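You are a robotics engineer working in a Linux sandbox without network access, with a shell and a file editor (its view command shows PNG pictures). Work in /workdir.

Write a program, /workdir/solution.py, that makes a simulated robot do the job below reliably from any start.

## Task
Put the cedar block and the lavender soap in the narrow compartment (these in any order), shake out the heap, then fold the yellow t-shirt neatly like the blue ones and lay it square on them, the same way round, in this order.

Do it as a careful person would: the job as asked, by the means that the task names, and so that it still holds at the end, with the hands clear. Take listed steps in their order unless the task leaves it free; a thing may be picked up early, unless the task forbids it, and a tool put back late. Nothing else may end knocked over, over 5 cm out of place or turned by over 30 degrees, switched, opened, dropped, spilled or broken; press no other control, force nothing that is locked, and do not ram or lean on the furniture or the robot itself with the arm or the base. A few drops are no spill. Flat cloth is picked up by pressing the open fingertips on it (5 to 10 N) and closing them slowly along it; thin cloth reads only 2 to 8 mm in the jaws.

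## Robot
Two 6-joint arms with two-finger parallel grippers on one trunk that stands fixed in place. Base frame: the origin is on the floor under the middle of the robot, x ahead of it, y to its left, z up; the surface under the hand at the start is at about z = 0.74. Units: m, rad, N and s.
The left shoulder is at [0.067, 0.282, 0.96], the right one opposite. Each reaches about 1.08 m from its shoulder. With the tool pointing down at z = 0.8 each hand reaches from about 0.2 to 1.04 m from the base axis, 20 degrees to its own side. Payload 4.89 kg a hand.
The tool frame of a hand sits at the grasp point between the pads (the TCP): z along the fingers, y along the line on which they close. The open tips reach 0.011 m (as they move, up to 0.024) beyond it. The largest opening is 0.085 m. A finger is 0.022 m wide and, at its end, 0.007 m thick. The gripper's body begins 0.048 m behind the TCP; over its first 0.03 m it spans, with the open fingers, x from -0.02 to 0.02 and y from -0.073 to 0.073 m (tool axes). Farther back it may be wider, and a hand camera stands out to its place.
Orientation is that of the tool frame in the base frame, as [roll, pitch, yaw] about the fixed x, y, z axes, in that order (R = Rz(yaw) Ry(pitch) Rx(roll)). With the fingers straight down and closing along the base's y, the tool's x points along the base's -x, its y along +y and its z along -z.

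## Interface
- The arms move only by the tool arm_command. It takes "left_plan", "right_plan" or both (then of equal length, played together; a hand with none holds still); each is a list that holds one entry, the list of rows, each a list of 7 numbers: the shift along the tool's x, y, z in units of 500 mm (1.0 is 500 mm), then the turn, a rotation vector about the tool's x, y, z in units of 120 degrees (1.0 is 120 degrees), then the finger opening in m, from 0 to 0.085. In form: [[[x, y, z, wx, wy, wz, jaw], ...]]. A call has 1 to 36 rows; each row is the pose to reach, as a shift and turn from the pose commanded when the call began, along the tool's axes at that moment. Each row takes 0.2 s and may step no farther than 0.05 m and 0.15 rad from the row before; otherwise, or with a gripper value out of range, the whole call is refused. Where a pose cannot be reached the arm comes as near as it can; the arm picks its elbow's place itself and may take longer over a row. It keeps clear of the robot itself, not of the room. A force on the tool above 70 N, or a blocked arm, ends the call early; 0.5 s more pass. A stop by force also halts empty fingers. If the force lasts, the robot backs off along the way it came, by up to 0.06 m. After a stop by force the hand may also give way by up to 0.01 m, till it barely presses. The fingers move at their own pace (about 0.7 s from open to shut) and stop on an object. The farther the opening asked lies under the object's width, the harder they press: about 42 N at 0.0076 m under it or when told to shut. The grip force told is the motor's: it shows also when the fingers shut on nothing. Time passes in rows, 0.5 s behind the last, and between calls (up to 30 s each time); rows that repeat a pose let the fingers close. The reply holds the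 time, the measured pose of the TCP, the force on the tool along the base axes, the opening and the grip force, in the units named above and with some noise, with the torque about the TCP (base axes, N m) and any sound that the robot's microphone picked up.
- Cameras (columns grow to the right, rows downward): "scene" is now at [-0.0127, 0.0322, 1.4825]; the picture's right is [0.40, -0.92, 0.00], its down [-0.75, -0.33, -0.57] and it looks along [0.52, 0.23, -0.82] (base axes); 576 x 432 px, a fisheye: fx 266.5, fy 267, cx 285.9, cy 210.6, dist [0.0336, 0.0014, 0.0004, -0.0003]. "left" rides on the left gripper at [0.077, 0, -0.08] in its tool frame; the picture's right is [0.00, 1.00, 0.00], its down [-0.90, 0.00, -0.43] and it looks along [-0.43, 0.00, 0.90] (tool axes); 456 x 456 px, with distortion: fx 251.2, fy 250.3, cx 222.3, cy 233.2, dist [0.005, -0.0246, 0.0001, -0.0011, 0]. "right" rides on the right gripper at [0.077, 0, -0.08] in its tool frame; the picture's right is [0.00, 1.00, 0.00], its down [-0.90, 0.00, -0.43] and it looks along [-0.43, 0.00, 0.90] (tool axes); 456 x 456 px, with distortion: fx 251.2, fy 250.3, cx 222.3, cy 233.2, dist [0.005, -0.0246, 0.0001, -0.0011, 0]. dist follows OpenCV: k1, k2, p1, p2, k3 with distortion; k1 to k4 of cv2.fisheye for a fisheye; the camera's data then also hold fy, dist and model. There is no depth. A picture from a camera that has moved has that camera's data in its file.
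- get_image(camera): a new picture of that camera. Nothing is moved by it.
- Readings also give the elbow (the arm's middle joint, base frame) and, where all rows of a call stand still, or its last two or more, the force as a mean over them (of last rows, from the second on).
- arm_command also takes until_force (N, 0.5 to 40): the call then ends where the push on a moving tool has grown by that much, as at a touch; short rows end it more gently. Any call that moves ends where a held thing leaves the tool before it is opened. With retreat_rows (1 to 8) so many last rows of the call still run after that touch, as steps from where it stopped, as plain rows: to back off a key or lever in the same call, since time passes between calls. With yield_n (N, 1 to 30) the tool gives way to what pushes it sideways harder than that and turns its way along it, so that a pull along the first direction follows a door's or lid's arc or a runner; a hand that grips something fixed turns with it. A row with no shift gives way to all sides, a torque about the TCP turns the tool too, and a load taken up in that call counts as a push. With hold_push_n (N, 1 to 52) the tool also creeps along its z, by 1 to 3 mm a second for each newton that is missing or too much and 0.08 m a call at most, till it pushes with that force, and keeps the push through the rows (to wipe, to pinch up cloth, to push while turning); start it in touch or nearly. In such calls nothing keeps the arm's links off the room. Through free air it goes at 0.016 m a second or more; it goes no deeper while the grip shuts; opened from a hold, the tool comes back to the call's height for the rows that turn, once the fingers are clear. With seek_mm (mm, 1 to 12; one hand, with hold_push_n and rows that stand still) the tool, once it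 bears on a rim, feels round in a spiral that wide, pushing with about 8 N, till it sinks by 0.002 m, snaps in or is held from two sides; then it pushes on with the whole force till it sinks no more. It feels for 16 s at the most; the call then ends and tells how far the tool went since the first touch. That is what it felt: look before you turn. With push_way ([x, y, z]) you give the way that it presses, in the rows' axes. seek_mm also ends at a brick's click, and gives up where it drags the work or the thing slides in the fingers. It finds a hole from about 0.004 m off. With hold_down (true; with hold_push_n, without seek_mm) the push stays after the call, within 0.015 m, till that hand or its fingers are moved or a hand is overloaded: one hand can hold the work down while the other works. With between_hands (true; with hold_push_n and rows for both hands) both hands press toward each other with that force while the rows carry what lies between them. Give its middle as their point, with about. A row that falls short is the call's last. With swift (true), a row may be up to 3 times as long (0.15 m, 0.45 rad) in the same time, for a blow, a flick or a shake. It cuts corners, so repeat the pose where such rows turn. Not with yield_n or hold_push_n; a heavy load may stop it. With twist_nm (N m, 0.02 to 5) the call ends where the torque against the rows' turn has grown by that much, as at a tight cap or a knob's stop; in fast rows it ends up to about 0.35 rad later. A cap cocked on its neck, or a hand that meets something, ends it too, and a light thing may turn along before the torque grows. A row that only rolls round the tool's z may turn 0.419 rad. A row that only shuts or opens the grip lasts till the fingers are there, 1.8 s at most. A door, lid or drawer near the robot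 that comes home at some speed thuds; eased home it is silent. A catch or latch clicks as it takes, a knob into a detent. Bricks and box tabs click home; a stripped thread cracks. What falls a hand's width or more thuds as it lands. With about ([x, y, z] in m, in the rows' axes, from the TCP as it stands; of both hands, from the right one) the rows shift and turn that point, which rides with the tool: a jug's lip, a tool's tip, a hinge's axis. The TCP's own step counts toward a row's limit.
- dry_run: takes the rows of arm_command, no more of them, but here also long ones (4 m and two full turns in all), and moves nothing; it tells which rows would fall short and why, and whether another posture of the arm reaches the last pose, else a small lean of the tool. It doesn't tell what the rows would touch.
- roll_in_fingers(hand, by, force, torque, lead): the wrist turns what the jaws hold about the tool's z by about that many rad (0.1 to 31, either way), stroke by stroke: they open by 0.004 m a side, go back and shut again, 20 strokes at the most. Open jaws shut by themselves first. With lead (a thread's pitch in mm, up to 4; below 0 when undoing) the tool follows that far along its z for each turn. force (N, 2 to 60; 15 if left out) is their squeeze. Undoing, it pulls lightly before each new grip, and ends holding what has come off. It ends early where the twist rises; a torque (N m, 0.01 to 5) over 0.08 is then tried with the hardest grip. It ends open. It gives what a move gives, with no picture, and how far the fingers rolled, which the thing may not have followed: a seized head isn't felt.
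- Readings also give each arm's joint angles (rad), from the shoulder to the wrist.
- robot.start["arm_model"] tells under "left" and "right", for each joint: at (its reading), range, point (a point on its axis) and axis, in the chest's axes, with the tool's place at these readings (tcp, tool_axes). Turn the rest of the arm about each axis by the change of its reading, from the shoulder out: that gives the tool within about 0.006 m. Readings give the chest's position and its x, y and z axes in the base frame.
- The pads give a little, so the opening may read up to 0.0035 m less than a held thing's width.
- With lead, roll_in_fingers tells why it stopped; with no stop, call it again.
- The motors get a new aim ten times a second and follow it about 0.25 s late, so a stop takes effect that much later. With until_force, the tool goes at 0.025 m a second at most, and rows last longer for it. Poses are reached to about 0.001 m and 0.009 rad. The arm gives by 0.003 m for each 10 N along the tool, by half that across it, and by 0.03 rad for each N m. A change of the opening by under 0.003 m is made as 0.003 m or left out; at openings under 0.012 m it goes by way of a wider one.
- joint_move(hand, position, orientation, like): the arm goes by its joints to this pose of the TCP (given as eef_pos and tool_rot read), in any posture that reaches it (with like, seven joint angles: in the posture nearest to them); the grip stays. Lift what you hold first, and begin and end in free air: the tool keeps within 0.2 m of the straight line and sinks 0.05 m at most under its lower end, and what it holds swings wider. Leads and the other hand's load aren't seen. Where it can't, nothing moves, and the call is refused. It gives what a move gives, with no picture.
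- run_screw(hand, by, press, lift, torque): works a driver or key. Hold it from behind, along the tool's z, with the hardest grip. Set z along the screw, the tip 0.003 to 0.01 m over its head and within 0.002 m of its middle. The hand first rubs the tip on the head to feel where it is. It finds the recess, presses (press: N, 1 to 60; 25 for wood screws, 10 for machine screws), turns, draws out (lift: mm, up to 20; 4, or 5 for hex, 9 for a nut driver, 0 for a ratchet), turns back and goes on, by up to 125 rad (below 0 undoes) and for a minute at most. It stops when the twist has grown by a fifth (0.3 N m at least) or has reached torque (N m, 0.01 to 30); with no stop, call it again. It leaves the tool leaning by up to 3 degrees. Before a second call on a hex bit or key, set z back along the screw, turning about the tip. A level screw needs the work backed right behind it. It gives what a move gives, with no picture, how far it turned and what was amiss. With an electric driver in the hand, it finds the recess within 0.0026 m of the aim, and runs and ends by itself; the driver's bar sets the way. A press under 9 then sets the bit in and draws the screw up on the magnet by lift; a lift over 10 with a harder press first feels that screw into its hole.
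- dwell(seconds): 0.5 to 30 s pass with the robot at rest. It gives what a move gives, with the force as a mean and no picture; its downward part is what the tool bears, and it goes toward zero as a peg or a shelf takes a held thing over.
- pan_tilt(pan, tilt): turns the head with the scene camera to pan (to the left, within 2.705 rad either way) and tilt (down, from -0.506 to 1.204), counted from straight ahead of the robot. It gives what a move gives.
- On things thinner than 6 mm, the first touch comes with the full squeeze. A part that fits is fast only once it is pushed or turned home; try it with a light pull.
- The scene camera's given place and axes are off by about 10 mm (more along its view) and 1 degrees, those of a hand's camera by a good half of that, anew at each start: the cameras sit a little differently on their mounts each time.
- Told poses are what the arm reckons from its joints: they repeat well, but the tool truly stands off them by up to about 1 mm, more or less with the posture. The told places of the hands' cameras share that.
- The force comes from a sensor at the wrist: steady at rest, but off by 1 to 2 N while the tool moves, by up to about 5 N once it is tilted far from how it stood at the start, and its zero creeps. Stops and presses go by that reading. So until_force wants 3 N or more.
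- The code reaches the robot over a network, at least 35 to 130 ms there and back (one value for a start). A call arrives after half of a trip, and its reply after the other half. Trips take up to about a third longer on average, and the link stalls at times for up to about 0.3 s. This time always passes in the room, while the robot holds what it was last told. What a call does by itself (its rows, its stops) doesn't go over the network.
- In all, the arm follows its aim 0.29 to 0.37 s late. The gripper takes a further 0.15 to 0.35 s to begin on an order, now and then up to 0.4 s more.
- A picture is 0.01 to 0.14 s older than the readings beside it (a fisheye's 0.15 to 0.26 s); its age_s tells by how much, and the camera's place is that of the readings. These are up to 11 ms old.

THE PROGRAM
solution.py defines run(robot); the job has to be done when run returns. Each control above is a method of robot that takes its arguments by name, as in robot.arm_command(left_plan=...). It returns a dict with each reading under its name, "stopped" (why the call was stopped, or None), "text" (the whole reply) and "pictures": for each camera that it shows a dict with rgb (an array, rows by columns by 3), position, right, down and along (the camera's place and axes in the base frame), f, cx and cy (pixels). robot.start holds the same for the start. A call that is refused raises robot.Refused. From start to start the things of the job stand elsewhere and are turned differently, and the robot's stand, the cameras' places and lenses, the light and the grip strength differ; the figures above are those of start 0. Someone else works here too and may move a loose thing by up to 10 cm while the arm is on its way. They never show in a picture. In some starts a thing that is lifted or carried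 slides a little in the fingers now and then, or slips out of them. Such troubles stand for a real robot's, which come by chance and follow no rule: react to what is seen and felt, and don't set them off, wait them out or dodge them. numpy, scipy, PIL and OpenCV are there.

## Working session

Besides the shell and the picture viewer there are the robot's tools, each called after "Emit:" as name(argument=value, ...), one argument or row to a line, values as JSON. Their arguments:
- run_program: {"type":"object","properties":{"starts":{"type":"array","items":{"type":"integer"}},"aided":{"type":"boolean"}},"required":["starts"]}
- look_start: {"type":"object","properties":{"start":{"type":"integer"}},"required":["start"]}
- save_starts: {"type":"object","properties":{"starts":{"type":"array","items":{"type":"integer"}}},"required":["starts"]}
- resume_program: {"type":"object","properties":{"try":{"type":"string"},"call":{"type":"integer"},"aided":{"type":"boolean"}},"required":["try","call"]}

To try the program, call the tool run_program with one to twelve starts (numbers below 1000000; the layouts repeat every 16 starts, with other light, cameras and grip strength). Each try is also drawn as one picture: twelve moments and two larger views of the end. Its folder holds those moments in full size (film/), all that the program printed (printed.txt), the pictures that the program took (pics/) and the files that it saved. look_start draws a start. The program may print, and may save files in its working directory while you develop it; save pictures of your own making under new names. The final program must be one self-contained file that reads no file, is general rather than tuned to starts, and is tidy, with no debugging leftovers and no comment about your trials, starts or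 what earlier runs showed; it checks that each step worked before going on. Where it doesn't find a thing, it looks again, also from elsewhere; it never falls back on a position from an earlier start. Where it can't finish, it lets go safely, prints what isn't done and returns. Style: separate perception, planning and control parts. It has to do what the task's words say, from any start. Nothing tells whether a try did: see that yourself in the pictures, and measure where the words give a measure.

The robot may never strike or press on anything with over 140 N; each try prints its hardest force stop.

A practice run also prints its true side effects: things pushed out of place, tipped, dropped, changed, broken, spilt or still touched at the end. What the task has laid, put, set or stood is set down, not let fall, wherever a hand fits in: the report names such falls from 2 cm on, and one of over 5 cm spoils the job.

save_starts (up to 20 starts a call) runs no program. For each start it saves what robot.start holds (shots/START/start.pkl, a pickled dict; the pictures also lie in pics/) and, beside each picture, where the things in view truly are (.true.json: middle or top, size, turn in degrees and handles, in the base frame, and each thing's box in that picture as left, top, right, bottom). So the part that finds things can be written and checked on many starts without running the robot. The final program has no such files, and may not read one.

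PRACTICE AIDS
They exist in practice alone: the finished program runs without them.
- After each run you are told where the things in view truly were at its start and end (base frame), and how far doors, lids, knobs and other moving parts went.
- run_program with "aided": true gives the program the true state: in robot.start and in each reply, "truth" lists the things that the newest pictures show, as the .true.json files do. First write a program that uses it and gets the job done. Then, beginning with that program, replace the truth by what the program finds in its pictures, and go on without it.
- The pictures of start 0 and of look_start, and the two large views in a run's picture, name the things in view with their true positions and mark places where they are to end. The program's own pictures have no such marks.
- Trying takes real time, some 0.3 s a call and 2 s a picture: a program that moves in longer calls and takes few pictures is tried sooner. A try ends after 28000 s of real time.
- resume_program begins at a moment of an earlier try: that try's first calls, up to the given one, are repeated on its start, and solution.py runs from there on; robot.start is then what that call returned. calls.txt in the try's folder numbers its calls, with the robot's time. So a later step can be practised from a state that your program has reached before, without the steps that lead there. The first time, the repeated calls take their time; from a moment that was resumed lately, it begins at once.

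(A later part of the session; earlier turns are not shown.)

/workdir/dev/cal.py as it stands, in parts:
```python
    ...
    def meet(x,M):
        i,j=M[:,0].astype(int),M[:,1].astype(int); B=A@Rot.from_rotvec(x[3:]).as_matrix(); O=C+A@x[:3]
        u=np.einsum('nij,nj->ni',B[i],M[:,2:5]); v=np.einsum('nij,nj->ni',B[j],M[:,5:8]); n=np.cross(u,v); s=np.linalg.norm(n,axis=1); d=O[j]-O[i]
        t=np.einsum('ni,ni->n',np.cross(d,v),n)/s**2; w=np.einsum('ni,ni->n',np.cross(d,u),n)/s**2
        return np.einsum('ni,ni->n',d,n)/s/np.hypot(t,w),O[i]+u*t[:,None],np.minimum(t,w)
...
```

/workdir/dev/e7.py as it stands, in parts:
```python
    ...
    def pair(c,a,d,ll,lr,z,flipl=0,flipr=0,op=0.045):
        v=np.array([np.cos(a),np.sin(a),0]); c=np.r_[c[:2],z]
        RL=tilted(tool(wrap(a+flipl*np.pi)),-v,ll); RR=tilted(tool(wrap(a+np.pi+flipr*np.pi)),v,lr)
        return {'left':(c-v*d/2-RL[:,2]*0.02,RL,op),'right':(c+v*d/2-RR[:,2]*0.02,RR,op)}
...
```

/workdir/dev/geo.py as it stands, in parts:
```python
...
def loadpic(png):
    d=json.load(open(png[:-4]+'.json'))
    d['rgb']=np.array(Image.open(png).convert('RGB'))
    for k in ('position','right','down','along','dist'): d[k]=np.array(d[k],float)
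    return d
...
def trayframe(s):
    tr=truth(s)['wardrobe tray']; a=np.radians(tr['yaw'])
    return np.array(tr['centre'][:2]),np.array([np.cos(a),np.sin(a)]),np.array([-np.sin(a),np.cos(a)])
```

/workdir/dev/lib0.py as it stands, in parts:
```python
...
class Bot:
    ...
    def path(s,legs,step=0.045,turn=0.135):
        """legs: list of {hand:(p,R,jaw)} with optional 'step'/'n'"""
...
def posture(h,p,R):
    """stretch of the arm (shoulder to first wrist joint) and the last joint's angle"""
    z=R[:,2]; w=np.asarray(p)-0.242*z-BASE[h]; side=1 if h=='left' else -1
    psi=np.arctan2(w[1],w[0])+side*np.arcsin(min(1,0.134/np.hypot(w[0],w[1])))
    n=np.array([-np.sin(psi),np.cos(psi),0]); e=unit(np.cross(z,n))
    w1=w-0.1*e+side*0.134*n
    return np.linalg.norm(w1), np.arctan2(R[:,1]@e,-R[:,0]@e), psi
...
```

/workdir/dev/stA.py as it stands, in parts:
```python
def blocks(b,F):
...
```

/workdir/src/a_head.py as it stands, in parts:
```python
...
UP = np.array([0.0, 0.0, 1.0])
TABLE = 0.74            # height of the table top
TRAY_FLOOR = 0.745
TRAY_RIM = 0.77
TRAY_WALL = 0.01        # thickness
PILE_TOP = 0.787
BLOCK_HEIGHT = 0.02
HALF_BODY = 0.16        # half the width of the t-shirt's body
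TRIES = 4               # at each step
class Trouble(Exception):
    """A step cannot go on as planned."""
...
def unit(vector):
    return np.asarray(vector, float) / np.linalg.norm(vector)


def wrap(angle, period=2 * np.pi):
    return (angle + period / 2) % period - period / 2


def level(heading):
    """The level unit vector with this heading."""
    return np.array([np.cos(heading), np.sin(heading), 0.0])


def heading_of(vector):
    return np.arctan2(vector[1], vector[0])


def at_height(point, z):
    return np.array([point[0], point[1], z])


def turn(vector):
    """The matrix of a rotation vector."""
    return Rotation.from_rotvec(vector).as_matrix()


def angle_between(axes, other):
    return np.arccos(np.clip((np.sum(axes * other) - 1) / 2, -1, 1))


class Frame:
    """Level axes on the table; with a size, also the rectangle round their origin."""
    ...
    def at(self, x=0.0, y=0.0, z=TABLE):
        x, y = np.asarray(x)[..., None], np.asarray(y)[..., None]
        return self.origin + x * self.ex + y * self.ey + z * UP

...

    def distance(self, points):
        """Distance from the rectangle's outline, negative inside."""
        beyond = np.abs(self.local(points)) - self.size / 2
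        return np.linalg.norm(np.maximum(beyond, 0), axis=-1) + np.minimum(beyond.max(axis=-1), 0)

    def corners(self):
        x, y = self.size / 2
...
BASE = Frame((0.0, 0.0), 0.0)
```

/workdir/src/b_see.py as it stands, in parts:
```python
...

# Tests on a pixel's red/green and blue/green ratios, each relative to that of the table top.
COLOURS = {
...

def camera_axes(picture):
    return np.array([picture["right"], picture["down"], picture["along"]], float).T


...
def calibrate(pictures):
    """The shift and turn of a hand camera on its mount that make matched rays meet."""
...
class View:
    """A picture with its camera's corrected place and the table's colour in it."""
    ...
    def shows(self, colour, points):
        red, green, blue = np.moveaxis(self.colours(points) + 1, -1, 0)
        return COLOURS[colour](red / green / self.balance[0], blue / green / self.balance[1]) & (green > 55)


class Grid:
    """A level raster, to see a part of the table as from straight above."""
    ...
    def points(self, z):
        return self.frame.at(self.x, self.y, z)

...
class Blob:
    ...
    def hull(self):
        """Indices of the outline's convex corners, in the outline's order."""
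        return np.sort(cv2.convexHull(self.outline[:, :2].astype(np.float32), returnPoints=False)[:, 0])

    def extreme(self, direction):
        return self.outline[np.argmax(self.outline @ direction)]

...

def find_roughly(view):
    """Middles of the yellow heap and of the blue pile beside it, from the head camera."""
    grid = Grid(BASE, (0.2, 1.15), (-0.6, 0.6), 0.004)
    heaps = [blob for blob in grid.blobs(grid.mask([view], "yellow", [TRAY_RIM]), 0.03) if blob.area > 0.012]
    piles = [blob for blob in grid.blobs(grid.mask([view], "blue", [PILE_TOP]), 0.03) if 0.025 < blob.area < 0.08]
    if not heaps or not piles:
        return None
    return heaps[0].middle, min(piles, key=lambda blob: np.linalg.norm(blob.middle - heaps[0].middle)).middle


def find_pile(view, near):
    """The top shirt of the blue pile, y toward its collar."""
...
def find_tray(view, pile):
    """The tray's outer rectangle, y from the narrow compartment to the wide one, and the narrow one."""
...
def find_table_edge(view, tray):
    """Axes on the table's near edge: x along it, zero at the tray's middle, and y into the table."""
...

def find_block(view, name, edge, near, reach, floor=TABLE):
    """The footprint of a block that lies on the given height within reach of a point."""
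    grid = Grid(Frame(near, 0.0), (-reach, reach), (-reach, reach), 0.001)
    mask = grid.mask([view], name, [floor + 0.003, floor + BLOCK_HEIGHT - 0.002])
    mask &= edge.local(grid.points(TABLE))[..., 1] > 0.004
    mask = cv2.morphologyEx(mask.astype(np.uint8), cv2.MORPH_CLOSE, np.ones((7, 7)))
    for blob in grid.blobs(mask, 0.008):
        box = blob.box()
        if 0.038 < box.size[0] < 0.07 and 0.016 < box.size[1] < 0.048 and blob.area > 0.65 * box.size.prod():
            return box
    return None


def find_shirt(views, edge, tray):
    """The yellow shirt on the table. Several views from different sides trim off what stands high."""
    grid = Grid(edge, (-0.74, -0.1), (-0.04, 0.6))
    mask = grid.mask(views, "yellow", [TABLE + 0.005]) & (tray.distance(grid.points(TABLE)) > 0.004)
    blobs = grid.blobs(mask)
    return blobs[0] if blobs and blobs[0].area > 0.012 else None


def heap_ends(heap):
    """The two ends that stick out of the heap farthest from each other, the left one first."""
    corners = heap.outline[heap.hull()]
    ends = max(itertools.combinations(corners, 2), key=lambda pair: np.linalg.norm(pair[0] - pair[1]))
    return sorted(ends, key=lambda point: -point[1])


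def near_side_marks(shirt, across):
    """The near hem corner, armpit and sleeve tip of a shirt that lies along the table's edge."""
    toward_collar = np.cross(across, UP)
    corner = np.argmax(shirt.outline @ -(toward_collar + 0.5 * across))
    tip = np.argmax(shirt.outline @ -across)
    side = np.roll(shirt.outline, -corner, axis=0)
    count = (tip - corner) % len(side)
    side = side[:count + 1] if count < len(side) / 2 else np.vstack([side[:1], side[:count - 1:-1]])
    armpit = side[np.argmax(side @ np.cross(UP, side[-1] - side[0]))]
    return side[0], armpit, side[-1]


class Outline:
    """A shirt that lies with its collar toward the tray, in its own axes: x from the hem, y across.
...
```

```bash
cd /workdir/src; python - <<'E'
s=open('b_see.py').read()
a=s.index('# Tests on a pixel'); b=s.index('def camera_axes')
s=s[:a]+'''# Tests on a pixel's red/green and blue/green ratios, each relative to that of the table top,
# and on its brightness.
COLOURS = {
    "yellow": lambda red, blue, light: (blue < 0.395 * (1 + red)) & (red < 1.17),
    "print": lambda red, blue, light: (red > 1.22) & (blue < 1.05),
    "blue": lambda red, blue, light: (red < 0.87) & (blue > 1.14),
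    "not wood": lambda red, blue, light: blue > 1.09,
    "glare": lambda red, blue, light: (blue > 1.12) & (light > 215),
    "cedar block": lambda red, blue, light: (red > 1.19) & (blue < 1.12),
    "lavender soap": lambda red, blue, light: (red * blue > 1.24) & (blue > 1.2) & (red > 0.92),
}


'''+s[b:]
s=s.replace('''        return COLOURS[colour](red / green / self.balance[0], blue / green / self.balance[1]) & (green > 55)
''','''        ratios = red / green / self.balance[0], blue / green / self.balance[1]
        return COLOURS[colour](*ratios, green) & (green > 55)
''')
a=s.index('    def extreme('); b=s.index('def find_roughly')
s=s[:a]+'''    def distance(self, points):
        """Distance from the outline."""
        return np.linalg.norm(np.asarray(points)[..., None, :2] - self.outline[:, :2], axis=-1).min(axis=-1)


'''+s[b:]
a=s.index('def find_block'); b=s.index('def find_shirt')
s=s[:a]+'''def find_block(view, name, scene, near, reach):
    """The footprint of a block within reach of a point."""
    grid = Grid(Frame(near, 0.0), (-reach, reach), (-reach, reach), 0.001)
    heights = scene.floor_at(near) + np.array([0.003, BLOCK_HEIGHT - 0.002])
    mask = grid.mask([view], name, heights)
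    if name == "lavender soap":     # it loses its hue where the picture is overexposed
        mask |= grid.mask([view], "glare", heights) & (scene.tray.distance(grid.points(TABLE)) > 0)
    mask &= scene.edge.local(grid.points(TABLE))[..., 1] > 0.004
    mask = cv2.morphologyEx(mask.astype(np.uint8), cv2.MORPH_CLOSE, np.ones((7, 7)))
    for blob in grid.blobs(mask, 0.008):
        box = blob.box()
        if 0.043 < box.size[0] < 0.066 and 0.016 < box.size[1] < 0.048 and blob.area > 0.65 * box.size.prod():
            return box
    return None


'''+s[b:]
s=s.replace('''def find_shirt(views, edge, tray):''','def find_shirt(views, scene):').replace('''    grid = Grid(edge, (-0.74, -0.1), (-0.04, 0.6))
    mask = grid.mask(views, "yellow", [TABLE + 0.005]) & (tray.distance(grid.points(TABLE)) > 0.004)
    blobs = grid.blobs(mask)
    return blobs[0] if blobs and blobs[0].area > 0.012 else None
''','''    grid = Grid(scene.edge, (-0.74, -0.1), (-0.04, 0.6))
    mask = grid.mask(views, "yellow", [TABLE + 0.005]) & (scene.tray.distance(grid.points(TABLE)) > 0.006)
    blobs = grid.blobs(mask)
    return blobs[0] if blobs and blobs[0].area > 0.012 else None


def find_packet(view, pile):
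    """The yellow shirt on the pile."""
    grid = Grid(pile, (-0.2, 0.2), (-0.22, 0.22))
    blobs = grid.blobs(grid.mask([view], "yellow", [PILE_TOP + 0.012]), 0.014)
    return blobs[0] if blobs and blobs[0].area > 0.012 else None


def print_showing(view, shirt):
    """Whether the print on the shirt's front can be seen."""
    grid = Grid(Frame(shirt.middle, 0.0), (-0.25, 0.25), (-0.25, 0.25))
    spots = grid.blobs(grid.mask([view], "print", [TABLE + 0.005]), 0.01)
    return any(np.linalg.norm(shirt.cells - spot.middle, axis=1).min() < 0.004 for spot in spots if spot.area < 0.004)
''')
a=s.index('def heap_ends'); b=s.index('def near_side_marks')
s=s[:a]+'''def heap_ends(heap):
    """A point on each of the two ends that stick out farthest from each other, the left one first."""
    corners = heap.outline[heap.hull()]
    tips = max(itertools.combinations(corners, 2), key=lambda pair: np.linalg.norm(pair[0] - pair[1]))
    ends = []
    for tip, other in (tips, tips[::-1]):
        depth, aside = Frame(tip, heading_of(other - tip)).local(heap.cells).T
        ends.append(heap.cells[(np.abs(depth - 0.018) < 0.002) & (np.abs(aside) < 0.04)].mean(axis=0))
    return sorted(ends, key=lambda point: -point[1])


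'''+s[b:]
s=s.replace('''def find_roughly(view):''','''class Scene(namedtuple("Scene", "pile tray compartment edge")):
    """The frames of the things that stay where they are."""

    def floor_at(self, point):
        if self.pile.distance(point) < 0:
            return PILE_TOP
        return TRAY_FLOOR if self.tray.distance(point) < 0 else TABLE


def find_roughly(view):''')
open('b_see.py','w').write(s)
E
cat > c_plan.py <<'E'
# ---------------------------------------------------------------------------------------------
# Planning: the arms
# ---------------------------------------------------------------------------------------------

# An aim places a hand by the point where its shut fingertips meet; None keeps a value as it is.
# A leg of a move maps hands to their aims.
Aim = namedtuple("Aim", "tip axes opening", defaults=(None, None, None))

TIP = 0.024             # from the TCP to the shut fingertips
OPEN = 0.085
CAMERA = np.array([0.077, 0.0, -0.08 - TIP])    # from the fingertips, in tool axes
ARM_BASE = {"left": np.array([0.06, 0.42, 0.96]), "right": np.array([0.06, -0.42, 0.96])}
SIDE = {"left": 1, "right": -1}
STRETCH = 0.811         # the most that upper arm and forearm span
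ROLL = 2.85             # the most that the last joint is asked to turn


def tool(heading, tilt=0.0):
    """Fingers down and closing across the heading, the camera behind; tilt swings the tips ahead."""
    return turn(heading * UP) @ turn([0.0, -tilt, 0.0]) @ np.diag([-1.0, 1.0, -1.0])


def leaned(axes, toward, angle):
    """The axes with the gripper's body leaned toward a level direction."""
    return turn(unit(np.cross(UP, toward)) * angle) @ axes


def outward(hand, point):
    return unit(at_height(point - ARM_BASE[hand], 0.0))


PARKED = {hand: Aim(np.array([0.45, 0.5 * SIDE[hand], 0.98]), tool(0.0)) for hand in HANDS}


def arm_posture(hand, tip, axes):
    """The heading of the arm's plane, and the three wrist joints from the hand backward."""
    last = tip - (TIP + 0.242) * axes[:, 2]
    offset = last - ARM_BASE[hand]
    swing = heading_of(offset) + SIDE[hand] * np.arcsin(min(1.0, 0.134 / np.hypot(*offset[:2])))
    normal = level(swing + np.pi / 2)
    middle = last - 0.1 * unit(np.cross(axes[:, 2], normal))
    return swing, (last, middle, middle + SIDE[hand] * 0.134 * normal)


def stretch(hand, tip, axes):
    return np.linalg.norm(arm_posture(hand, tip, axes)[1][2] - ARM_BASE[hand])


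def within_reach(hand, tip, axes, limit=STRETCH, most=1.2):
    """The axes leaned back toward the arm's base as little as it takes to reach the point."""
    options = (leaned(axes, -outward(hand, tip), angle) for angle in np.arange(0, most, 0.008))
    shortest = (np.inf, axes)
    for option in options:
        needed = stretch(hand, tip, option)
        if needed <= limit:
            return option
        shortest = min(shortest, (needed, option), key=lambda entry: entry[0])
    return shortest[1]


def farthest(hand, start, end, axes):
    """The point nearest to the end of a line that the hand reaches with a moderate lean."""
    for share in np.arange(1, 0, -0.02):
        tip = start + share * (end - start)
        if stretch(hand, tip, within_reach(hand, tip, axes, 0.805, 0.95)) <= 0.805:
            return tip
    return start


def lean_and_heading(hand, aim):
    """Splits an aim's axes into a lean and a heading that does not wind the last joint past its stop."""
    pivot = np.cross(aim.axes[:, 2], UP)
    lean = pivot * np.arccos(np.clip(-aim.axes[2, 2], -1, 1)) / max(np.linalg.norm(pivot), 1e-9)
    swing = arm_posture(hand, aim.tip, aim.axes)[0]
    return lean, swing + wrap(heading_of(-(turn(-lean) @ aim.axes)[:, 0]) - swing)


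def blend(hand, start, end, share):
    (lean, heading), (end_lean, end_heading) = (lean_and_heading(hand, aim) for aim in (start, end))
    axes = turn(lean + share * (end_lean - lean)) @ tool(heading + share * (end_heading - heading))
    return Aim(start.tip + share * (end.tip - start.tip), axes, start.opening + share * (end.opening - start.opening))


def spheres(hand, aim):
    """Centres and radii of balls that cover the fingers, gripper, camera and wrist."""
    jaw = aim.opening / 2
    local = [(0, side * y, z, radius) for side in (-1, 1)
             for y, z, radius in ((jaw + 0.008, -0.045, 0.015), (0.027 + 0.4 * jaw, -0.09, 0.03))]
    local += [(0, 0, z, 0.043) for z in (-0.13, -0.175, -0.22)] + [(*CAMERA - 0.008 * UP, 0.032)]
    local = np.array(local)
    last, middle, first = arm_posture(hand, aim.tip, aim.axes)[1]
    wrist = [last, (last + middle) / 2, middle, (middle + first) / 2, first]
    return np.vstack([aim.tip + local[:, :3] @ aim.axes.T, wrist]), np.r_[local[:, 3], [0.046] * 3, [0.06] * 2]


def room_between(left, right):
    """The least gap between two sets of balls."""
    return (np.linalg.norm(left[0][:, None] - right[0], axis=2) - left[1][:, None] - right[1]).min()


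def rows_through(start, legs, step, swift):
    """For both hands, the rows of aims that pass through the legs in step, leaned into reach."""
    most_turn = 0.14 * (3 if swift else 1)
    rows, asked = [start], start
    for leg in legs:
        goal = {hand: Aim(*(old if new is None else new for old, new in zip(asked[hand], leg.get(hand, Aim()))))
                for hand in HANDS}
        count = int(max(np.linalg.norm(goal[hand].tip - asked[hand].tip) for hand in HANDS) / step - 1e-6) + 1
        for _ in range(8):
            new = [{hand: blend(hand, asked[hand], goal[hand], (i + 1) / count) for hand in HANDS} for i in range(count)]
            new = [{hand: aim._replace(axes=within_reach(hand, aim.tip, aim.axes)) for hand, aim in row.items()}
                   for row in new]
            worst = max(angle_between(before[hand].axes, after[hand].axes)
                        for before, after in zip(rows[-1:] + new, new) for hand in HANDS)
            if worst <= most_turn:
                break
            count = int(count * worst / most_turn) + 1
        rows, asked = rows + new, goal
    return rows[1:]


def hands_clear(rows):
    return all(room_between(*(spheres(hand, row[hand]) for hand in HANDS)) > 0 for row in rows)


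def viewpoint(point, height, twist=0.0, back=0.0):
    """The left hand's aim that shows a point of the table from as nearly above as it can."""
    away = outward("left", point)
    for distance in np.arange(back, 0.6, 0.01):
        axes = leaned(tool(heading_of(away) + twist, -0.275), -away, np.arctan2(distance, height))
        tip = at_height(point, TABLE + height) - away * distance - axes @ CAMERA
        if stretch("left", tip, axes) < 0.8:
            break
    return Aim(tip, axes, OPEN)


def over_table(point, axes, opening, height):
    """The aim that holds the lower edge of the open fingertips so high over a point."""
    low_side = axes[:, 0] * -np.sign(axes[2, 0])
    shortfall = 0.013 * (opening / OPEN) ** 2
    tip = at_height(point, TABLE + height) + shortfall * axes[:, 2]
    tip -= 0.011 * low_side * (0.6 * min(1.0, abs(low_side[2]) / 0.2) * (1 - UP) + UP)
    return Aim(tip, axes, opening)


# A pinch closes across its heading; flipped, with the camera ahead, it costs flip_cost.
Pinch = namedtuple("Pinch", "point heading opening flip_cost", defaults=(0.5,))


def pinch_options(hand, pinch, tray):
    """Ways to hold the hand for a pinch with both fingertips level, best first."""
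    options = []
    for flip, twist, tilt in itertools.product((0, 1), np.arange(-0.8, 0.81, 0.1), np.arange(-0.8, 0.81, 0.05)):
        heading = pinch.heading + twist + flip * np.pi
        aim = over_table(pinch.point, tool(heading, tilt), pinch.opening, 0.01)
        roll = wrap(heading - arm_posture(hand, aim.tip, aim.axes)[0])
        if stretch(hand, aim.tip, aim.axes) > 0.803 or abs(roll) > ROLL - 0.3:
            continue
        centres, radii = spheres(hand, aim._replace(tip=aim.tip - 0.01 * UP))
        floor = np.where(tray.distance(centres) < radii, TRAY_RIM, TABLE)
        if np.all(centres[:, 2] - radii > floor + 0.003):
            cost = (twist / 0.3) ** 2 + (tilt / 0.35) ** 2 + flip * pinch.flip_cost
            options.append((cost, aim, (centres, radii)))
    return sorted(options, key=lambda option: option[0])[:150]


def pinch_aims(pinches, tray):
    """Aims just over the cloth for two pinches, such that the hands keep clear of each other."""
    pairs = itertools.product(*(pinch_options(hand, pinches[hand], tray) for hand in HANDS))
    for left, right in sorted(pairs, key=lambda pair: pair[0][0] + pair[1][0]):
        if room_between(left[2], right[2]) > 0.02:
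            return {"left": left[1], "right": right[1]}
    raise Trouble("the hands cannot reach both places on the shirt")


def untwisted(hand, held, heading):
    """Upright axes with this heading or its opposite, whichever is nearer to those of a held aim."""
    own = lean_and_heading(hand, held)[1]
    return tool(own + wrap(heading - own, np.pi))


def shifted(aims, offset):
    return {hand: aim._replace(tip=aim.tip + offset) for hand, aim in aims.items()}


# ---------------------------------------------------------------------------------------------
# Planning: the blocks
# ---------------------------------------------------------------------------------------------

CARRY_HEIGHT = TRAY_RIM + 0.011     # of a carried block's foot
Grip = namedtuple("Grip", "room aim width offset")


def room_at(points, block, scene, others):
    """How far points of the table are from the walls and things round a block."""
    if scene.compartment.distance(block.origin) < 0:
        walls = -scene.compartment.distance(points)
    elif scene.tray.distance(block.origin) < 0:
        walls = -scene.tray.distance(points) - TRAY_WALL
    else:
        walls = scene.tray.distance(points)
    return np.min([walls] + [other.distance(points) for other in others], axis=0)


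def block_grip(block, scene, others, lengthwise):
    """The grip on a block's ends, or else on its sides, that leaves the fingers most room."""
    jaws = block if lengthwise else block.shifted(0, 0, np.pi / 2)
    width = block.size[0 if lengthwise else 1]
    opening = width + 0.014
    across, along = np.meshgrid(np.linspace(-0.012, 0.012, 5), opening / 2 + np.linspace(0, 0.013, 4))
    grips = []
    for ahead, aside in itertools.product((0, -0.003, 0.003), (0, -0.004, 0.004) if lengthwise else (0, -0.01, 0.01)):
        fingers = jaws.at(ahead + np.stack([along, -along]), aside + np.stack([across, across]))
        room = room_at(fingers, block, scene, others).min()
        heading = scene.tray.angle + np.pi / 2 + wrap(jaws.angle - scene.tray.angle, np.pi)
        aim = Aim(jaws.at(ahead, aside, scene.floor_at(block.origin) + 0.001), tool(heading), opening)
        offset = (block.origin - jaws.at(ahead, 0, 0)) - (aim.tip - scene.floor_at(block.origin) * UP - ahead * jaws.ex)
        grips.append((min(room, 0.008) - 0.2 * (abs(ahead) + abs(aside)), Grip(room, aim, width, -aside * jaws.ey)))
    return max(grips, key=lambda entry: entry[0])[1]


def free_spot(block, scene, others):
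    """The nearest place on the table where a block can be gripped any way round."""
    places = Grid(scene.edge, (-0.42, -0.19), (0.06, 0.16), 0.01).points(TABLE).reshape(-1, 3)
    room = np.min([thing.distance(places) for thing in [scene.tray, *others]], axis=0)
    return places[np.argmax(10 * np.minimum(room, 0.065) - np.linalg.norm(places - block.at(), axis=1))]


def free_slot(scene, blocks):
    """The place in the narrow compartment that is farthest from the blocks already in it."""
    slots = scene.compartment.at(np.linspace(0.055, -0.055, 12), 0, TRAY_FLOOR)
    inside = [block for block in blocks if scene.compartment.distance(block.origin) < 0]
    return max(slots, key=lambda slot: min((block.distance(slot) for block in inside), default=0))


def carry_block(grip, goal, heading, scene):
    """Legs that bring the held block over the goal, entering the tray along its narrow compartment."""
    axes = tool(heading)
    over = at_height(goal - axes @ grip.aim.axes.T @ grip.offset, CARRY_HEIGHT)
    start = at_height(grip.aim.tip, max(CARRY_HEIGHT, grip.aim.tip[2] + 0.011))
    legs = [Aim(start)]
    if scene.tray.distance(start) > 0 > scene.tray.distance(over):
        gate = np.clip(scene.compartment.local(start)[0], -0.2, -0.17)
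        legs.append(Aim(scene.compartment.at(gate, 0, CARRY_HEIGHT), axes))
    return [{"left": aim} for aim in legs + [Aim(at_height(over, start[2]), axes)]]


# ---------------------------------------------------------------------------------------------
# Planning: the shirt
# ---------------------------------------------------------------------------------------------

LAID = TABLE + 0.011    # height of the fingertips when they let go of cloth on the table
SLEEVE_SPAN = 0.43      # between the hands that hold the shirt by its sleeves
SIDE_SPAN = 0.295       # between the hands that hold it by hem and sleeve
SIDE_DROP = 0.13        # of the sleeve below the hem while it is shaken
FOLD_AT = {"left": 0.09, "right": 0.084}    # the side folds' distance from the axis, at hem and sleeve
FLAP_ROLL = 0.6
FLAP_SWEEP = 0.04
SHOULDER_SPAN = 0.132   # between the hands that hold the folded strip
SHOULDER_OPENING = 0.035
SHOULDER_DEPTH = 0.012
HANG_OFFSET = 0.045     # cloth leaves the fingers sideways and hangs this far beside them
LAY_ROLL = 0.5
LAY_LEAD = 0.02


def shake(aims, strokes=3):
    """Swift legs that toss what hangs from the hands."""
    return [shifted(aims, 0.1 * UP), aims] * strokes + [aims] * 2


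def sleeve_pinches(heap):
    left, right = heap_ends(heap)
    inward = heading_of(right - left)
    return {"left": Pinch(left, inward + 0.35, 0.03, 9), "right": Pinch(right, inward + np.pi + 0.1, 0.036, 9)}


def hang_by_sleeves(held):
    """Legs that lift the heap by two ends and spread it in front of the robot."""
    centre = np.array([0.72, 0.1, 1.1])
    axes = {hand: untwisted(hand, held[hand], -SIDE[hand]) for hand in HANDS}
    return [shifted(held, np.array([-0.02, 0, 0.08]))] + [
        {hand: Aim(centre + SIDE[hand] * span / 2 * BASE.ey, axes[hand], 0.0) for hand in HANDS}
        for span in (0.3, SLEEVE_SPAN)]


def lay_from_sleeves(hanging, tray):
    """Legs that carry the hanging shirt out over the table and draw it down flat toward the tray."""
    height, axes = TABLE + 0.3, {hand: hanging[hand].axes for hand in HANDS}
    left = farthest("left", tray.at(-0.33, -0.19, height), tray.at(-0.67, -0.01, height), axes["left"])
    for angle in np.arange(0.0, 1.3, 0.02):
        right = left + SLEEVE_SPAN * level(tray.angle + np.pi / 2 - angle)
        if stretch("right", right, within_reach("right", right, axes["right"], 0.805, 0.95)) <= 0.805:
            break
    out = {hand: Aim(tip, within_reach(hand, tip, axes[hand], 0.805, 0.95), 0.0)
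           for hand, tip in zip(HANDS, (left, right))}
    home = {hand: Aim(tray.at(x, y, LAID), axes[hand], 0.0)
            for hand, (x, y) in zip(HANDS, ((-0.33, -0.17), (-0.18, 0.232)))}
    legs = [shifted(out, 0.04 * UP), shifted(out, 0.02 * UP), out, out]
    for share in np.linspace(0, 1, 13)[1:]:
        z = LAID + (height - LAID) * (1 - share) ** 1.3
        legs.append({hand: Aim(at_height(blend(hand, out[hand], home[hand], share ** 1.3).tip, z),
                               blend(hand, out[hand], home[hand], share).axes) for hand in HANDS})
    return legs


def side_pinches(shirt, edge, collar_folded):
    """Pinches at the near hem corner and on top of the near sleeve.

    While the collar part lies folded back over the body, the sleeve's top is turned toward the hem.
    """
    corner, armpit, tip = near_side_marks(shirt, level(edge.angle + np.pi / 2 - 0.35 * collar_folded))
    side = Frame(corner, heading_of(armpit - corner))
    if collar_folded:
        sleeve = armpit - 0.035 * side.ey
        lane = shirt.cells[np.abs((shirt.cells - sleeve) @ side.ey) < 0.004]
        sleeve = sleeve + side.ex * (((lane - sleeve) @ side.ex).min() + 0.012)
    else:
        sleeve = tip + 0.03 * side.ey + 0.02 * side.ex
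    heading = side.angle + np.pi
    return {"left": Pinch(side.at(0.03, 0.011), heading, 0.04), "right": Pinch(sleeve, heading, 0.03)}


def hang_by_side(held, edge):
    """Legs that lift the shirt by its near side, the hem higher so that the collar part falls open."""
    run = np.sqrt(SIDE_SPAN ** 2 - SIDE_DROP ** 2)
    tips = {"left": edge.at(-0.22 - run, 0.02, 1.155 + SIDE_DROP), "right": edge.at(-0.22, 0.02, 1.155)}
    upright = side_axes(held, edge)
    return [shifted(held, 0.08 * UP),
            {hand: Aim(tips[hand], within_reach(hand, tips[hand] + 0.1 * UP, upright[hand], 0.805), 0.0)
             for hand in HANDS}]


def side_axes(held, edge):
    return {hand: untwisted(hand, held[hand], edge.angle + np.pi - twist)
            for hand, twist in zip(HANDS, (0.58, 0.18))}


def lay_from_side(held, edge):
    """Legs that carry the shirt out over the table and draw it down flat toward the near edge."""
    axes, x, height = side_axes(held, edge), -0.535, TABLE + 0.3
    out = edge.local(farthest("left", edge.at(x, 0.03, height), edge.at(x, 0.41, height), axes["left"]))[1]
    home = max(0.03, out - 0.33)
    skew = np.clip(0.06 - home, 0, 0.02) - 0.01

    def both(y, z, aloft=1.0):
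        rise = 0.05 * aloft
        run = np.sqrt(SIDE_SPAN ** 2 - rise ** 2)
        return {"left": Aim(edge.at(x, y, z), axes["left"]),
                "right": Aim(edge.at(x + run, y + skew + 0.04 * aloft ** 3, z + rise), axes["right"])}

    legs = [both(0.1, height + 0.1), both(out, height + 0.08)] + [both(out, height + z) for z in (0.06, 0.04, 0.02)]
    return legs + [both(home + (out - home) * aloft, LAID + (height - LAID) * aloft, aloft)
                   for aloft in np.linspace(1, 0, 11)]


def flap_pinches(outline, side):
    """Pinches on one side's hem and sleeve, and where in the cloth (along, across) they will hold it."""
    out = side * outline.y
    sleeve = out[(out > HALF_BODY + 0.005) & (outline.x > 0.22)]
    sleeve_y = max(0.15, np.percentile(sleeve, 97) - 0.022 if len(sleeve) > 30 else 0)
    lane = outline.x[(outline.x > 0.22) & (np.abs(out - sleeve_y) < 0.01)]
    if not len(lane):
        raise Trouble("a sleeve does not show")
    sleeve_x, heading = np.median(lane) + 0.008, outline.frame.angle + np.pi
    pinches = {"left": Pinch(outline.frame.at(0.035, outline.side(0.04, side) - side * 0.014), heading, 0.04),
               "right": Pinch(outline.frame.at(sleeve_x, side * sleeve_y), heading, 0.045)}
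    return pinches, {"left": (0.035, HALF_BODY - 0.014), "right": (sleeve_x, sleeve_y)}


def fold_line_on_edge(outline, edge):
    """The shirt's axes once it is drawn near, so that its far side comes within reach."""
    return edge.shifted(min(edge.local(outline.frame.origin)[0], -0.165 - outline.length), 0.018 + FOLD_AT["right"])


def fold_flap(grips, places, frame, side):
    """Legs that bring one held side to its place in these axes, and legs that then turn it over."""
    inward = -side * frame.ey
    held = {hand: (x, y - abs(grips[hand].axes[:, 1] @ inward) * grips[hand].opening / 2)
            for hand, (x, y) in places.items()}
    draw = [{hand: Aim(frame.at(x, side * y, TABLE + 0.018)) for hand, (x, y) in held.items()}]
    over = []
    for share in np.linspace(0, 1, 9)[1:]:
        leg = {}
        for hand, (x, y) in held.items():
            radius = y - FOLD_AT[hand]
            y = FOLD_AT[hand] + (radius - 0.008 * share) * np.cos(share * np.pi)
            z = TABLE + 0.016 + 0.008 * share * (hand == "right") + 0.75 * radius * np.sin(share * np.pi)
            leg[hand] = Aim(frame.at(x, side * y, z), leaned(grips[hand].axes, inward, FLAP_ROLL * share))
        over.append(leg)
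    return draw, over


class Strip:
    """The shirt with both sides folded in, and the way to fold it in two onto the pile.

    The hands take it by the shoulders and let it hang. They set its hem on the pile's far end,
    draw it toward the near end, and turn the upper half back, which brings the front on top.
    """

    def __init__(self, outline):
        stations = np.arange(0.03, outline.length - 0.07, 0.01)
        slope, offset = np.polyfit(stations, [(outline.side(x, 1) + outline.side(x, -1)) / 2 for x in stations], 1)
        self.frame = outline.frame.shifted(0, offset, np.arctan(slope))
        x, y = self.frame.local(outline.blob.cells).T
        shoulders = [x[np.abs(y - side * SHOULDER_SPAN / 2) < 0.006].max(initial=0) for side in (-1, 1)]
        self.length = x.max()
        self.pinch_at = np.mean(shoulders) - SHOULDER_DEPTH
        self.hanging = self.pinch_at - SHOULDER_OPENING / 2

    @staticmethod
    def axes(hand, across, roll=0.0):
        """Cameras outward and bodies a little apart; roll leans both toward the pile's far end."""
        upright = tool(across + np.pi * (hand == "right"))
        return leaned(leaned(upright, -SIDE[hand] * level(across), 0.1), level(across + np.pi / 2), roll)

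    def hold(self, middle, across, roll=0.0):
        return {hand: Aim(middle - SIDE[hand] * SHOULDER_SPAN / 2 * level(across), self.axes(hand, across, roll))
                for hand in HANDS}

    def grips(self):
        aims = self.hold(self.frame.at(self.pinch_at), self.frame.angle + np.pi / 2)
        return {hand: over_table(aim.tip, aim.axes, SHOULDER_OPENING, 0.009) for hand, aim in aims.items()}

    def landmarks(self, pile):
        """Along the pile: where the hem, the fold and the held line are to lie."""
        fold, end = -pile.size[1] / 2 - 0.003, pile.size[1] / 2 + 0.004
        return fold + self.length - (end - fold) - 0.02, fold, end - (self.length - self.hanging)

    def hang(self, pile):
        across, height = self.frame.angle + np.pi / 2, PILE_TOP + self.hanging + 0.03
        lifted = self.frame.at(self.pinch_at - 0.06, 0, height)
        over = pile.at(0, self.landmarks(pile)[0] - HANG_OFFSET, height)
        legs = [self.hold(self.frame.at(self.pinch_at, 0, TABLE + 0.04), across),
                self.hold(at_height(lifted, 1.0), across)]
        legs += [self.hold(lifted + share * (over - lifted), across + share * wrap(pile.angle - across))
                 for share in np.linspace(0, 1, 15)]
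        return legs + legs[-1:] * 5

    def lay_lower_half(self, pile):
        hem, fold, end = self.landmarks(pile)
        start = pile.at(0, hem - HANG_OFFSET, PILE_TOP + self.hanging + 0.005)
        finish = pile.at(0, fold - LAY_LEAD, PILE_TOP + end - fold)
        return [self.hold(start + share * (finish - start), pile.angle) for share in np.linspace(0, 1, 9)]

    def lay_upper_half(self, pile):
        _, fold, end = self.landmarks(pile)
        legs = []
        for share in np.linspace(0, 1, 11)[1:]:
            y = fold - LAY_LEAD * (1 - share) ** 2 + (end - fold) * np.sin(share * np.pi / 2) ** 1.2
            z = PILE_TOP + 0.028 + (end - fold - 0.028) * np.cos(share * np.pi / 2)
            legs.append(self.hold(pile.at(0, y, z), pile.angle, LAY_ROLL * share))
        return legs


E
sed -i '/offset = (block.origin - jaws.at(ahead, 0, 0))/d' c_plan.py
cat > d_ctl.py <<'E'
# ---------------------------------------------------------------------------------------------
# Control
# ---------------------------------------------------------------------------------------------

class Arms:
    """Moves the hands, and tells by Trouble when a move did not go as asked."""

    def __init__(self, robot):
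        self.robot = robot
        self.state = dict(robot.start)
        self.opening = {hand: min(OPEN, self.gap(hand)) for hand in HANDS}

    def gap(self, hand):
        return self.state[hand + "_finger_gap"]

    def aims(self):
        """Where the hands are now."""
        aims = {}
        for hand in HANDS:
            axes = Rotation.from_euler("xyz", self.state[hand + "_tool_rot"]).as_matrix()
            aims[hand] = Aim(self.state[hand + "_eef_pos"] + TIP * axes[:, 2], axes, self.opening[hand])
        return aims

    def picture(self, camera):
        reply = self.robot.get_image(camera=camera)
        self.state.update(reply)
        return reply["pictures"][camera]

    def turn_head(self, pan, tilt):
        self.state.update(self.robot.pan_tilt(pan=pan, tilt=tilt))

    @staticmethod
    def command(now, aim):
        shift = (aim.tip - TIP * aim.axes[:, 2]) - (now.tip - TIP * now.axes[:, 2])
        twist = Rotation.from_matrix(now.axes.T @ aim.axes).as_rotvec()
        return [*map(float, shift @ now.axes / 0.5), *map(float, twist / np.radians(120)),
                float(np.clip(aim.opening, 0, OPEN))]

    def play(self, rows, hands, **options):
        """Sends rows to the robot; returns why it stopped early, or None."""
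        for first in range(0, len(rows), 36):
            now, part = self.aims(), rows[first:first + 36]
            plans = {hand + "_plan": [[self.command(now[hand], row[hand]) for row in part]] for hand in hands}
            try:
                self.state.update(self.robot.arm_command(**plans, **options))
            except self.robot.Refused as refusal:
                raise Trouble(f"a move was refused ({refusal})")
            self.opening.update({hand: part[-1][hand].opening for hand in hands})
            if self.state["stopped"]:
                return self.state["stopped"]
        return None

    def move(self, *legs, step=0.044, swift=False):
        rows = rows_through(self.aims(), legs, 3 * step if swift else step, swift)
        if not hands_clear(rows):
            raise Trouble("the hands would meet")
        hands = [hand for hand in HANDS if any(hand in leg for leg in legs)]
        stopped = self.play(rows, hands, **({"swift": True} if swift else {}))
        if stopped:
            raise Trouble(stopped)
        if any(np.linalg.norm(self.aims()[hand].tip - rows[-1][hand].tip) > 0.025 for hand in hands):
            raise Trouble("a hand did not get to its place")

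    def travel(self, goals):
        """Moves empty hands through free air, one after the other if they would meet."""
        alone = [{hand: aim} for hand, aim in goals.items()]
        for legs in ([goals], alone, alone[::-1]):
            if hands_clear(rows_through(self.aims(), legs, 0.044, False)):
                return self.move(*legs)
        return self.move(PARKED, goals)

    def sink(self, hand, height, force=6):
        """Lowers a hand until it touches; returns how far above the height it came to rest."""
        now = self.aims()
        rows = rows_through(now, [{hand: Aim(at_height(now[hand].tip, height))}], 0.004, False)
        stopped = self.play(rows, [hand], until_force=force)
        if stopped and "left the tool" in stopped:
            raise Trouble(stopped)
        return self.aims()[hand].tip[2] - height

    def set_jaws(self, openings):
        self.move({hand: Aim(opening=opening) for hand, opening in openings.items()})

    def pinch(self, grips):
        """Presses both hands' open fingertips on the cloth and closes them along it."""
        apart = unit(at_height(grips["left"].tip - grips["right"].tip, 0.0))
        self.travel({hand: aim._replace(tip=aim.tip + 0.06 * SIDE[hand] * apart + 0.14 * UP)
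                     for hand, aim in grips.items()})
        self.move(shifted(grips, 0.05 * UP), grips)
        stopped = self.play([self.aims()] * 5, HANDS, hold_push_n=7)
        stopped = stopped or self.play([{hand: aim._replace(opening=0.0) for hand, aim in self.aims().items()}],
                                       HANDS, hold_push_n=7)
        if stopped:
            raise Trouble(stopped)
        self.check_hold()

    def check_hold(self):
        for hand in HANDS:
            if self.gap(hand) < 0.0012:
                raise Trouble(f"the {hand} hand holds no cloth")

    def carry(self, legs, **options):
        self.move(*legs, **options)
        self.check_hold()

    def release(self, opening, away):
        """Opens both hands and draws them off the cloth, first along it and then upward."""
        self.move({hand: Aim(aim.tip + 0.004 * UP, None, opening) for hand, aim in self.aims().items()})
        now = self.aims()
        self.move(shifted(now, away), shifted(now, away + 0.08 * UP))

    def let_go(self, scene):
        """Sets down whatever the hands still hold and raises them."""
        holding = [hand for hand in HANDS if self.opening[hand] < self.gap(hand) - 0.001]
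        now = self.aims()
        if holding and scene and max(now[hand].tip[2] for hand in holding) > PILE_TOP + 0.08:
            middle = np.mean([now[hand].tip for hand in holding], axis=0)
            over = scene.edge.at(-0.36, 0.22, middle[2]) - middle
            lowest = min(aim.tip[2] for aim in now.values())
            down = over - 0.12 * scene.edge.ey + (TABLE + 0.05 - lowest) * UP
            self.play(rows_through(now, [shifted(now, over), shifted(now, down)], 0.04, False), HANDS)
        for hand in holding:
            if self.gap(hand) > 0.015:
                self.sink(hand, TABLE)
        now = {hand: aim._replace(opening=min(OPEN, max(self.gap(hand) + 0.012, 0.04)))
               for hand, aim in self.aims().items()}
        raised = {hand: aim._replace(tip=at_height(aim.tip, max(aim.tip[2], 0.92))) for hand, aim in now.items()}
        for leg in (now, raised):
            self.play(rows_through(self.aims(), [leg], 0.04, False), HANDS)


E
cat > e_job.py <<'E'
# ---------------------------------------------------------------------------------------------
# The job
# ---------------------------------------------------------------------------------------------

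BLOCKS = ("lavender soap", "cedar block")


class Job:
    def __init__(self, robot):
        self.arms = Arms(robot)
        self.pictures = robot.start["pictures"]
        self.mount = np.zeros(6)
        self.scene = None
        self.heap = None
        self.blocks = {}

    def attempt(self, step, *arguments):
        """Runs a step, which looks afresh each time, until it goes through without trouble."""
        for _ in range(TRIES):
            try:
                return step(*arguments)
            except Trouble as trouble:
                last = trouble
                print("Trying again:", trouble)
                self.arms.let_go(self.scene)
        raise last

    # Looking

    def snap(self, point, height, twist=0.0, back=0.0):
        self.arms.travel({"left": viewpoint(point, height, twist, back), "right": PARKED["right"]})
        return self.arms.picture("left")

    def look(self, point, height, twist=0.0, back=0.0):
        return View(self.snap(point, height, twist, back), self.mount)

    def seek(self, what, finder, point, height):
        """Looks at a point, and from other sides too, until the finder gives something."""
        for higher, twist in ((0, 0), (0.04, -0.9), (0.08, 0.9)):
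            found = finder(self.look(point, height + higher, twist))
            if found is not None:
                return found
        raise Trouble(f"{what} cannot be seen")

    def survey(self):
        """Calibrates the left camera and finds the pile, the tray and the table's edge."""
        rough = find_roughly(View(self.pictures["scene"]))
        for pan in (0.0, -0.4, 0.4):
            if rough is None:
                self.arms.travel(PARKED)
                self.arms.turn_head(pan, 0.75)
                rough = find_roughly(View(self.arms.picture("scene")))
        if rough is None:
            raise Trouble("the heap and the pile cannot be seen")
        heap, pile = rough
        between = (heap + pile) / 2
        stations = [(between, 0.46, 0.3, 0.05), (between, 0.3, 0, 0.22), (heap, 0.36, -1.2, 0.1), (heap, 0.4, 0.9, 0.1),
                    (pile, 0.37, 1.2, 0), (pile, 0.46, 0, 0), (pile, 0.37, -1.2, 0)]
        self.mount = calibrate([self.pictures["left"]] + [self.snap(*station) for station in stations])
        pile, tray, compartment = self.find_fittings(pile)
        edge = self.seek("the table's edge", lambda view: find_table_edge(view, tray), tray.at(-0.36, -0.14), 0.44)
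        self.scene = Scene(pile, tray, compartment, edge)

    def find_fittings(self, near):
        def finder(view):
            pile = find_pile(view, near)
            found = pile and find_tray(view, pile)
            return found and (pile, *found)
        return self.seek("the tray with the pile", finder, near, 0.37)

    def refresh_fittings(self):
        pile, tray, compartment = self.find_fittings(self.scene.pile.origin)
        edge = self.scene.edge.shifted(self.scene.edge.local(tray.origin)[0], 0)
        self.scene = Scene(pile, tray, compartment, edge)

    def see_shirt(self, y, height=0.46):
        """The shirt on the table, seen from over a point so far from the table's edge."""
        def finder(view):
            shirt = find_shirt([view], self.scene)
            return shirt and (shirt, view)
        return self.seek("the yellow t-shirt", finder, self.scene.edge.at(-0.39, y), height)

    # The blocks

    def locate_blocks(self, wanted):
        """Looks over the table and the tray for the blocks, until the wanted one is found."""
        tray = self.scene.tray
        for x, y in ((-0.25, -0.08), (-0.04, -0.1), (-0.38, 0.02), (-0.2, 0.16)):
            view = self.look(tray.at(x, y), 0.34)
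            if self.heap is None:
                self.heap = find_shirt([view], self.scene)
            found = {name: find_block(view, name, self.scene, tray.at(x, y), 0.22) for name in BLOCKS}
            self.blocks.update({name: block for name, block in found.items() if block})
            if found[wanted]:
                return
        raise Trouble(f"the {wanted} cannot be seen")

    def measure_block(self, name):
        """Measures a block from straight above."""
        for _ in range(TRIES):
            expected = self.blocks[name].origin
            view = self.look(expected, 0.24, 0.6)
            found = {other: find_block(view, other, self.scene, expected, 0.14) for other in BLOCKS}
            self.blocks.update({other: block for other, block in found.items() if block})
            if not found[name]:
                self.locate_blocks(name)
            elif np.linalg.norm(found[name].origin - expected) < 0.03:
                break
        return self.blocks[name]

    def in_compartment(self, block):
        return self.scene.compartment.distance(block.corners()).max() < 0.004

    def grip_block(self, name, grip):
        arms, block = self.arms, self.blocks[name]
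        arms.move({"left": grip.aim._replace(tip=grip.aim.tip + 0.11 * UP)},
                  {"left": grip.aim._replace(tip=grip.aim.tip + 0.05 * UP)})
        seen = find_block(View(arms.picture("left"), self.mount), name, self.scene, block.origin, 0.14)
        if seen and np.linalg.norm(seen.origin - block.origin) > 0.006:
            self.blocks[name] = seen
            raise Trouble(f"the {name} has moved")
        if arms.sink("left", grip.aim.tip[2]) > 0.004:
            raise Trouble(f"a finger met something beside the {name}")
        arms.set_jaws({"left": grip.width - 0.015})
        if abs(arms.gap("left") - grip.width) > 0.006:
            arms.set_jaws({"left": grip.aim.opening})
            raise Trouble(f"the fingers did not close on the {name} alone")

    def set_block_down(self, grip, goal, heading):
        """Carries the held block to the goal and lets go of it there, unless it lands on something."""
        arms = self.arms
        arms.move(*carry_block(grip, goal, heading, self.scene), step=0.035)
        if arms.sink("left", goal[2] - 0.003) > 0.018:
            return False
        arms.set_jaws({"left": grip.aim.opening})
        arms.move({"left": Aim(arms.aims()["left"].tip + 0.1 * UP)})
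        return True

    def stow_block(self, name):
        scene, along = self.scene, self.scene.tray.angle + np.pi / 2
        for _ in range(TRIES):
            block = self.measure_block(name)
            neighbours = [other for key, other in self.blocks.items() if key != name]
            others = neighbours + ([self.heap] if self.heap else [])
            ends, sides = (block_grip(block, scene, others, lengthwise) for lengthwise in (True, False))
            if self.in_compartment(block) and ends.room < 0.002:
                return
            direct = ends.room > 0.002 or ends.room > sides.room
            grip = ends if direct else sides
            self.grip_block(name, grip)
            slot = free_slot(scene, neighbours)
            if direct and self.set_block_down(grip, slot, along):
                self.blocks[name] = Frame(slot, scene.tray.angle, block.size)
                if self.in_compartment(self.measure_block(name)):
                    return
                continue
            spot = free_spot(block, scene, others)
            here = grip._replace(aim=self.arms.aims()["left"], offset=np.zeros(3))
            if not self.set_block_down(here._replace(aim=here.aim._replace(opening=grip.aim.opening)), spot,
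                                       along if direct else along + np.pi / 2):
                raise Trouble(f"there is no room to set the {name} down")
            self.blocks[name] = Frame(spot, scene.tray.angle, block.size)
        raise Trouble(f"the {name} does not go into the compartment")

    def stow_blocks(self):
        for name in BLOCKS:
            if name not in self.blocks:
                self.attempt(self.locate_blocks, name)
            self.attempt(self.stow_block, name)

    # The shirt

    def shake_out_heap(self):
        """Shakes the heap out by its sleeves and lays it face down, its collar part folded back."""
        arms = self.arms
        middle = self.see_shirt(0.24, 0.42)[0].middle
        heap = find_shirt([self.look(middle, 0.36, -1.0, 0.12), self.look(middle, 0.36)], self.scene)
        if heap is None:
            raise Trouble("the heap cannot be seen")
        arms.pinch(pinch_aims(sleeve_pinches(heap), self.scene.tray))
        lift = hang_by_sleeves(arms.aims())
        arms.carry(lift)
        arms.carry(shake(lift[-1]), swift=True)
        arms.carry(lay_from_sleeves(lift[-1], self.scene.tray))
        arms.release(0.03, -0.02 * BASE.ex + 0.02 * UP)

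    def shake_out_by_side(self, collar_folded):
        """Shakes the shirt by its near side and lays it flat along the table's edge."""
        arms, edge = self.arms, self.scene.edge
        shirt = self.see_shirt(0.2, 0.48)[0]
        if shirt.area < 0.07:
            raise Trouble("the shirt has not come open")
        arms.pinch(pinch_aims(side_pinches(shirt, edge, collar_folded), self.scene.tray))
        held = arms.aims()
        lift = hang_by_side(held, edge)
        arms.carry(lift)
        arms.carry(shake(lift[-1]), swift=True)
        arms.carry(lay_from_side(held, edge))
        arms.release(0.045, -0.02 * edge.ey + 0.008 * UP)

    def lies_flat(self):
        shirt, view = self.see_shirt(0.2)
        outline = Outline(shirt, self.scene.edge)
        return (outline.neck is not None and outline.length > 0.39 and outline.width(0.12) > 0.27
                and not print_showing(view, shirt))

    def shake_out(self):
        self.arms.turn_head(0.05, 0.7)
        self.attempt(self.shake_out_heap)
        for count in range(TRIES):
            self.attempt(self.shake_out_by_side, count == 0)
            if self.lies_flat():
                return
        raise Trouble("the shirt does not lie flat")

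    def fold_side(self, side):
        """Folds the near (-1) or the far (1) side, with its sleeve, onto the back."""
        arms, edge = self.arms, self.scene.edge
        outline = Outline(self.see_shirt(0.2 if side < 0 else 0.15, 0.44)[0], edge, max(side, 0))
        pinches, places = flap_pinches(outline, side)
        grips = pinch_aims(pinches, self.scene.tray)
        frame = fold_line_on_edge(outline, edge) if side < 0 else outline.frame
        draw, over = fold_flap(grips, places, frame, side)
        arms.pinch(grips)
        arms.carry([shifted(arms.aims(), 0.015 * UP)] + draw, step=0.025)
        arms.carry(over)
        arms.release(0.04, -side * FLAP_SWEEP * frame.ey + 0.008 * UP)

    def fold_sides(self):
        for side in (-1, 1):
            self.attempt(self.fold_side, side)

    def lay_strip(self):
        arms, pile = self.arms, self.scene.pile
        strip = Strip(Outline(self.see_shirt(0.13, 0.42)[0], self.scene.edge))
        arms.pinch(strip.grips())
        arms.carry(strip.hang(pile))
        arms.carry(strip.lay_lower_half(pile))
        arms.carry(strip.lay_upper_half(pile))
        arms.release(0.04, 0.035 * pile.ey)

    def stack(self):
        self.refresh_fittings()
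        self.attempt(self.lay_strip)
        pile = self.scene.pile
        packet = self.seek("the folded t-shirt", lambda view: find_packet(view, pile), pile.origin, 0.4)
        x, y = pile.local(packet.outline).T
        print("Edges:", np.round([x.min(), x.max(), y.min(), y.max()], 3))
        self.arms.travel(PARKED)


def run(robot):
    job = Job(robot)
    steps = [("find the things", lambda: job.attempt(job.survey)),
             ("put the block and the soap in the narrow compartment", job.stow_blocks),
             ("shake out the heap", job.shake_out),
             ("fold the t-shirt's sides", job.fold_sides),
             ("lay it folded and square on the pile", job.stack)]
    for index, (_, step) in enumerate(steps):
        try:
            step()
        except Trouble as trouble:
            job.arms.let_go(job.scene)
            print(f"Stopped: {trouble}. Not done:", "; ".join(name for name, _ in steps[index:]))
            return
    print("Done.")
E
cat > hook.py <<'E'


# ======== development hook (not part of the final program) ========
import time as _time, traceback as _tb, sys as _sys, builtins as _b
np.set_printoptions(precision=3, suppress=True, linewidth=200)
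_t0 = _time.time()
def log(*a):
    with open('log.txt', 'a') as f: _b.print(*a, file=f)
def print(*a): log('PRINT', *a); _b.print(*a)
_J = {}
def _wrap(cls, name, after=None, before=None):
    f = getattr(cls, name)
    def g(self, *a, **k):
        if before: before(self, *a, **k)
        r = f(self, *a, **k)
        if after: after(self, r, *a, **k)
        return r
    setattr(cls, name, g)
def _caller():
    return '/'.join(f.name for f in _tb.extract_stack() if hasattr(Job, f.name) and f.name not in ('attempt', '__init__', 'snap', 'look', 'seek'))
def _played(self, r, rows, hands, **o):
    s = self.state; c = _caller()
    if 'survey' in c and not r: return
    extra = [l[:160] for l in s['text'].split('\n') if not l.startswith(('left_', 'right_', 'chest', 'head', 'clock', 'stops so')) and 'allow a turn' not in l and l]
    log(f"t={s['clock']:.1f} real={_time.time()-_t0:.0f} {c.split('/')[-1]} n={len(rows)}", o, *[f"{h[0]}:{self.aims()[h].tip} F{np.round(s[h+'_wrist_force'],0)} gap {s[h+'_finger_gap']:.4f}" for h in hands], r or '', extra or '')
_wrap(Arms, 'play', _played)
def _shirt(self, r, cam):
    sc = _J['job'].scene
    for t in self.state.get('truth', []):
        if t['name'] == 'yellow t-shirt' and sc and 'stow' not in _caller():
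            F = sc.pile if 'stack' in _caller() and sc.tray.distance(np.array(t['centre'])) < 0 else sc.edge
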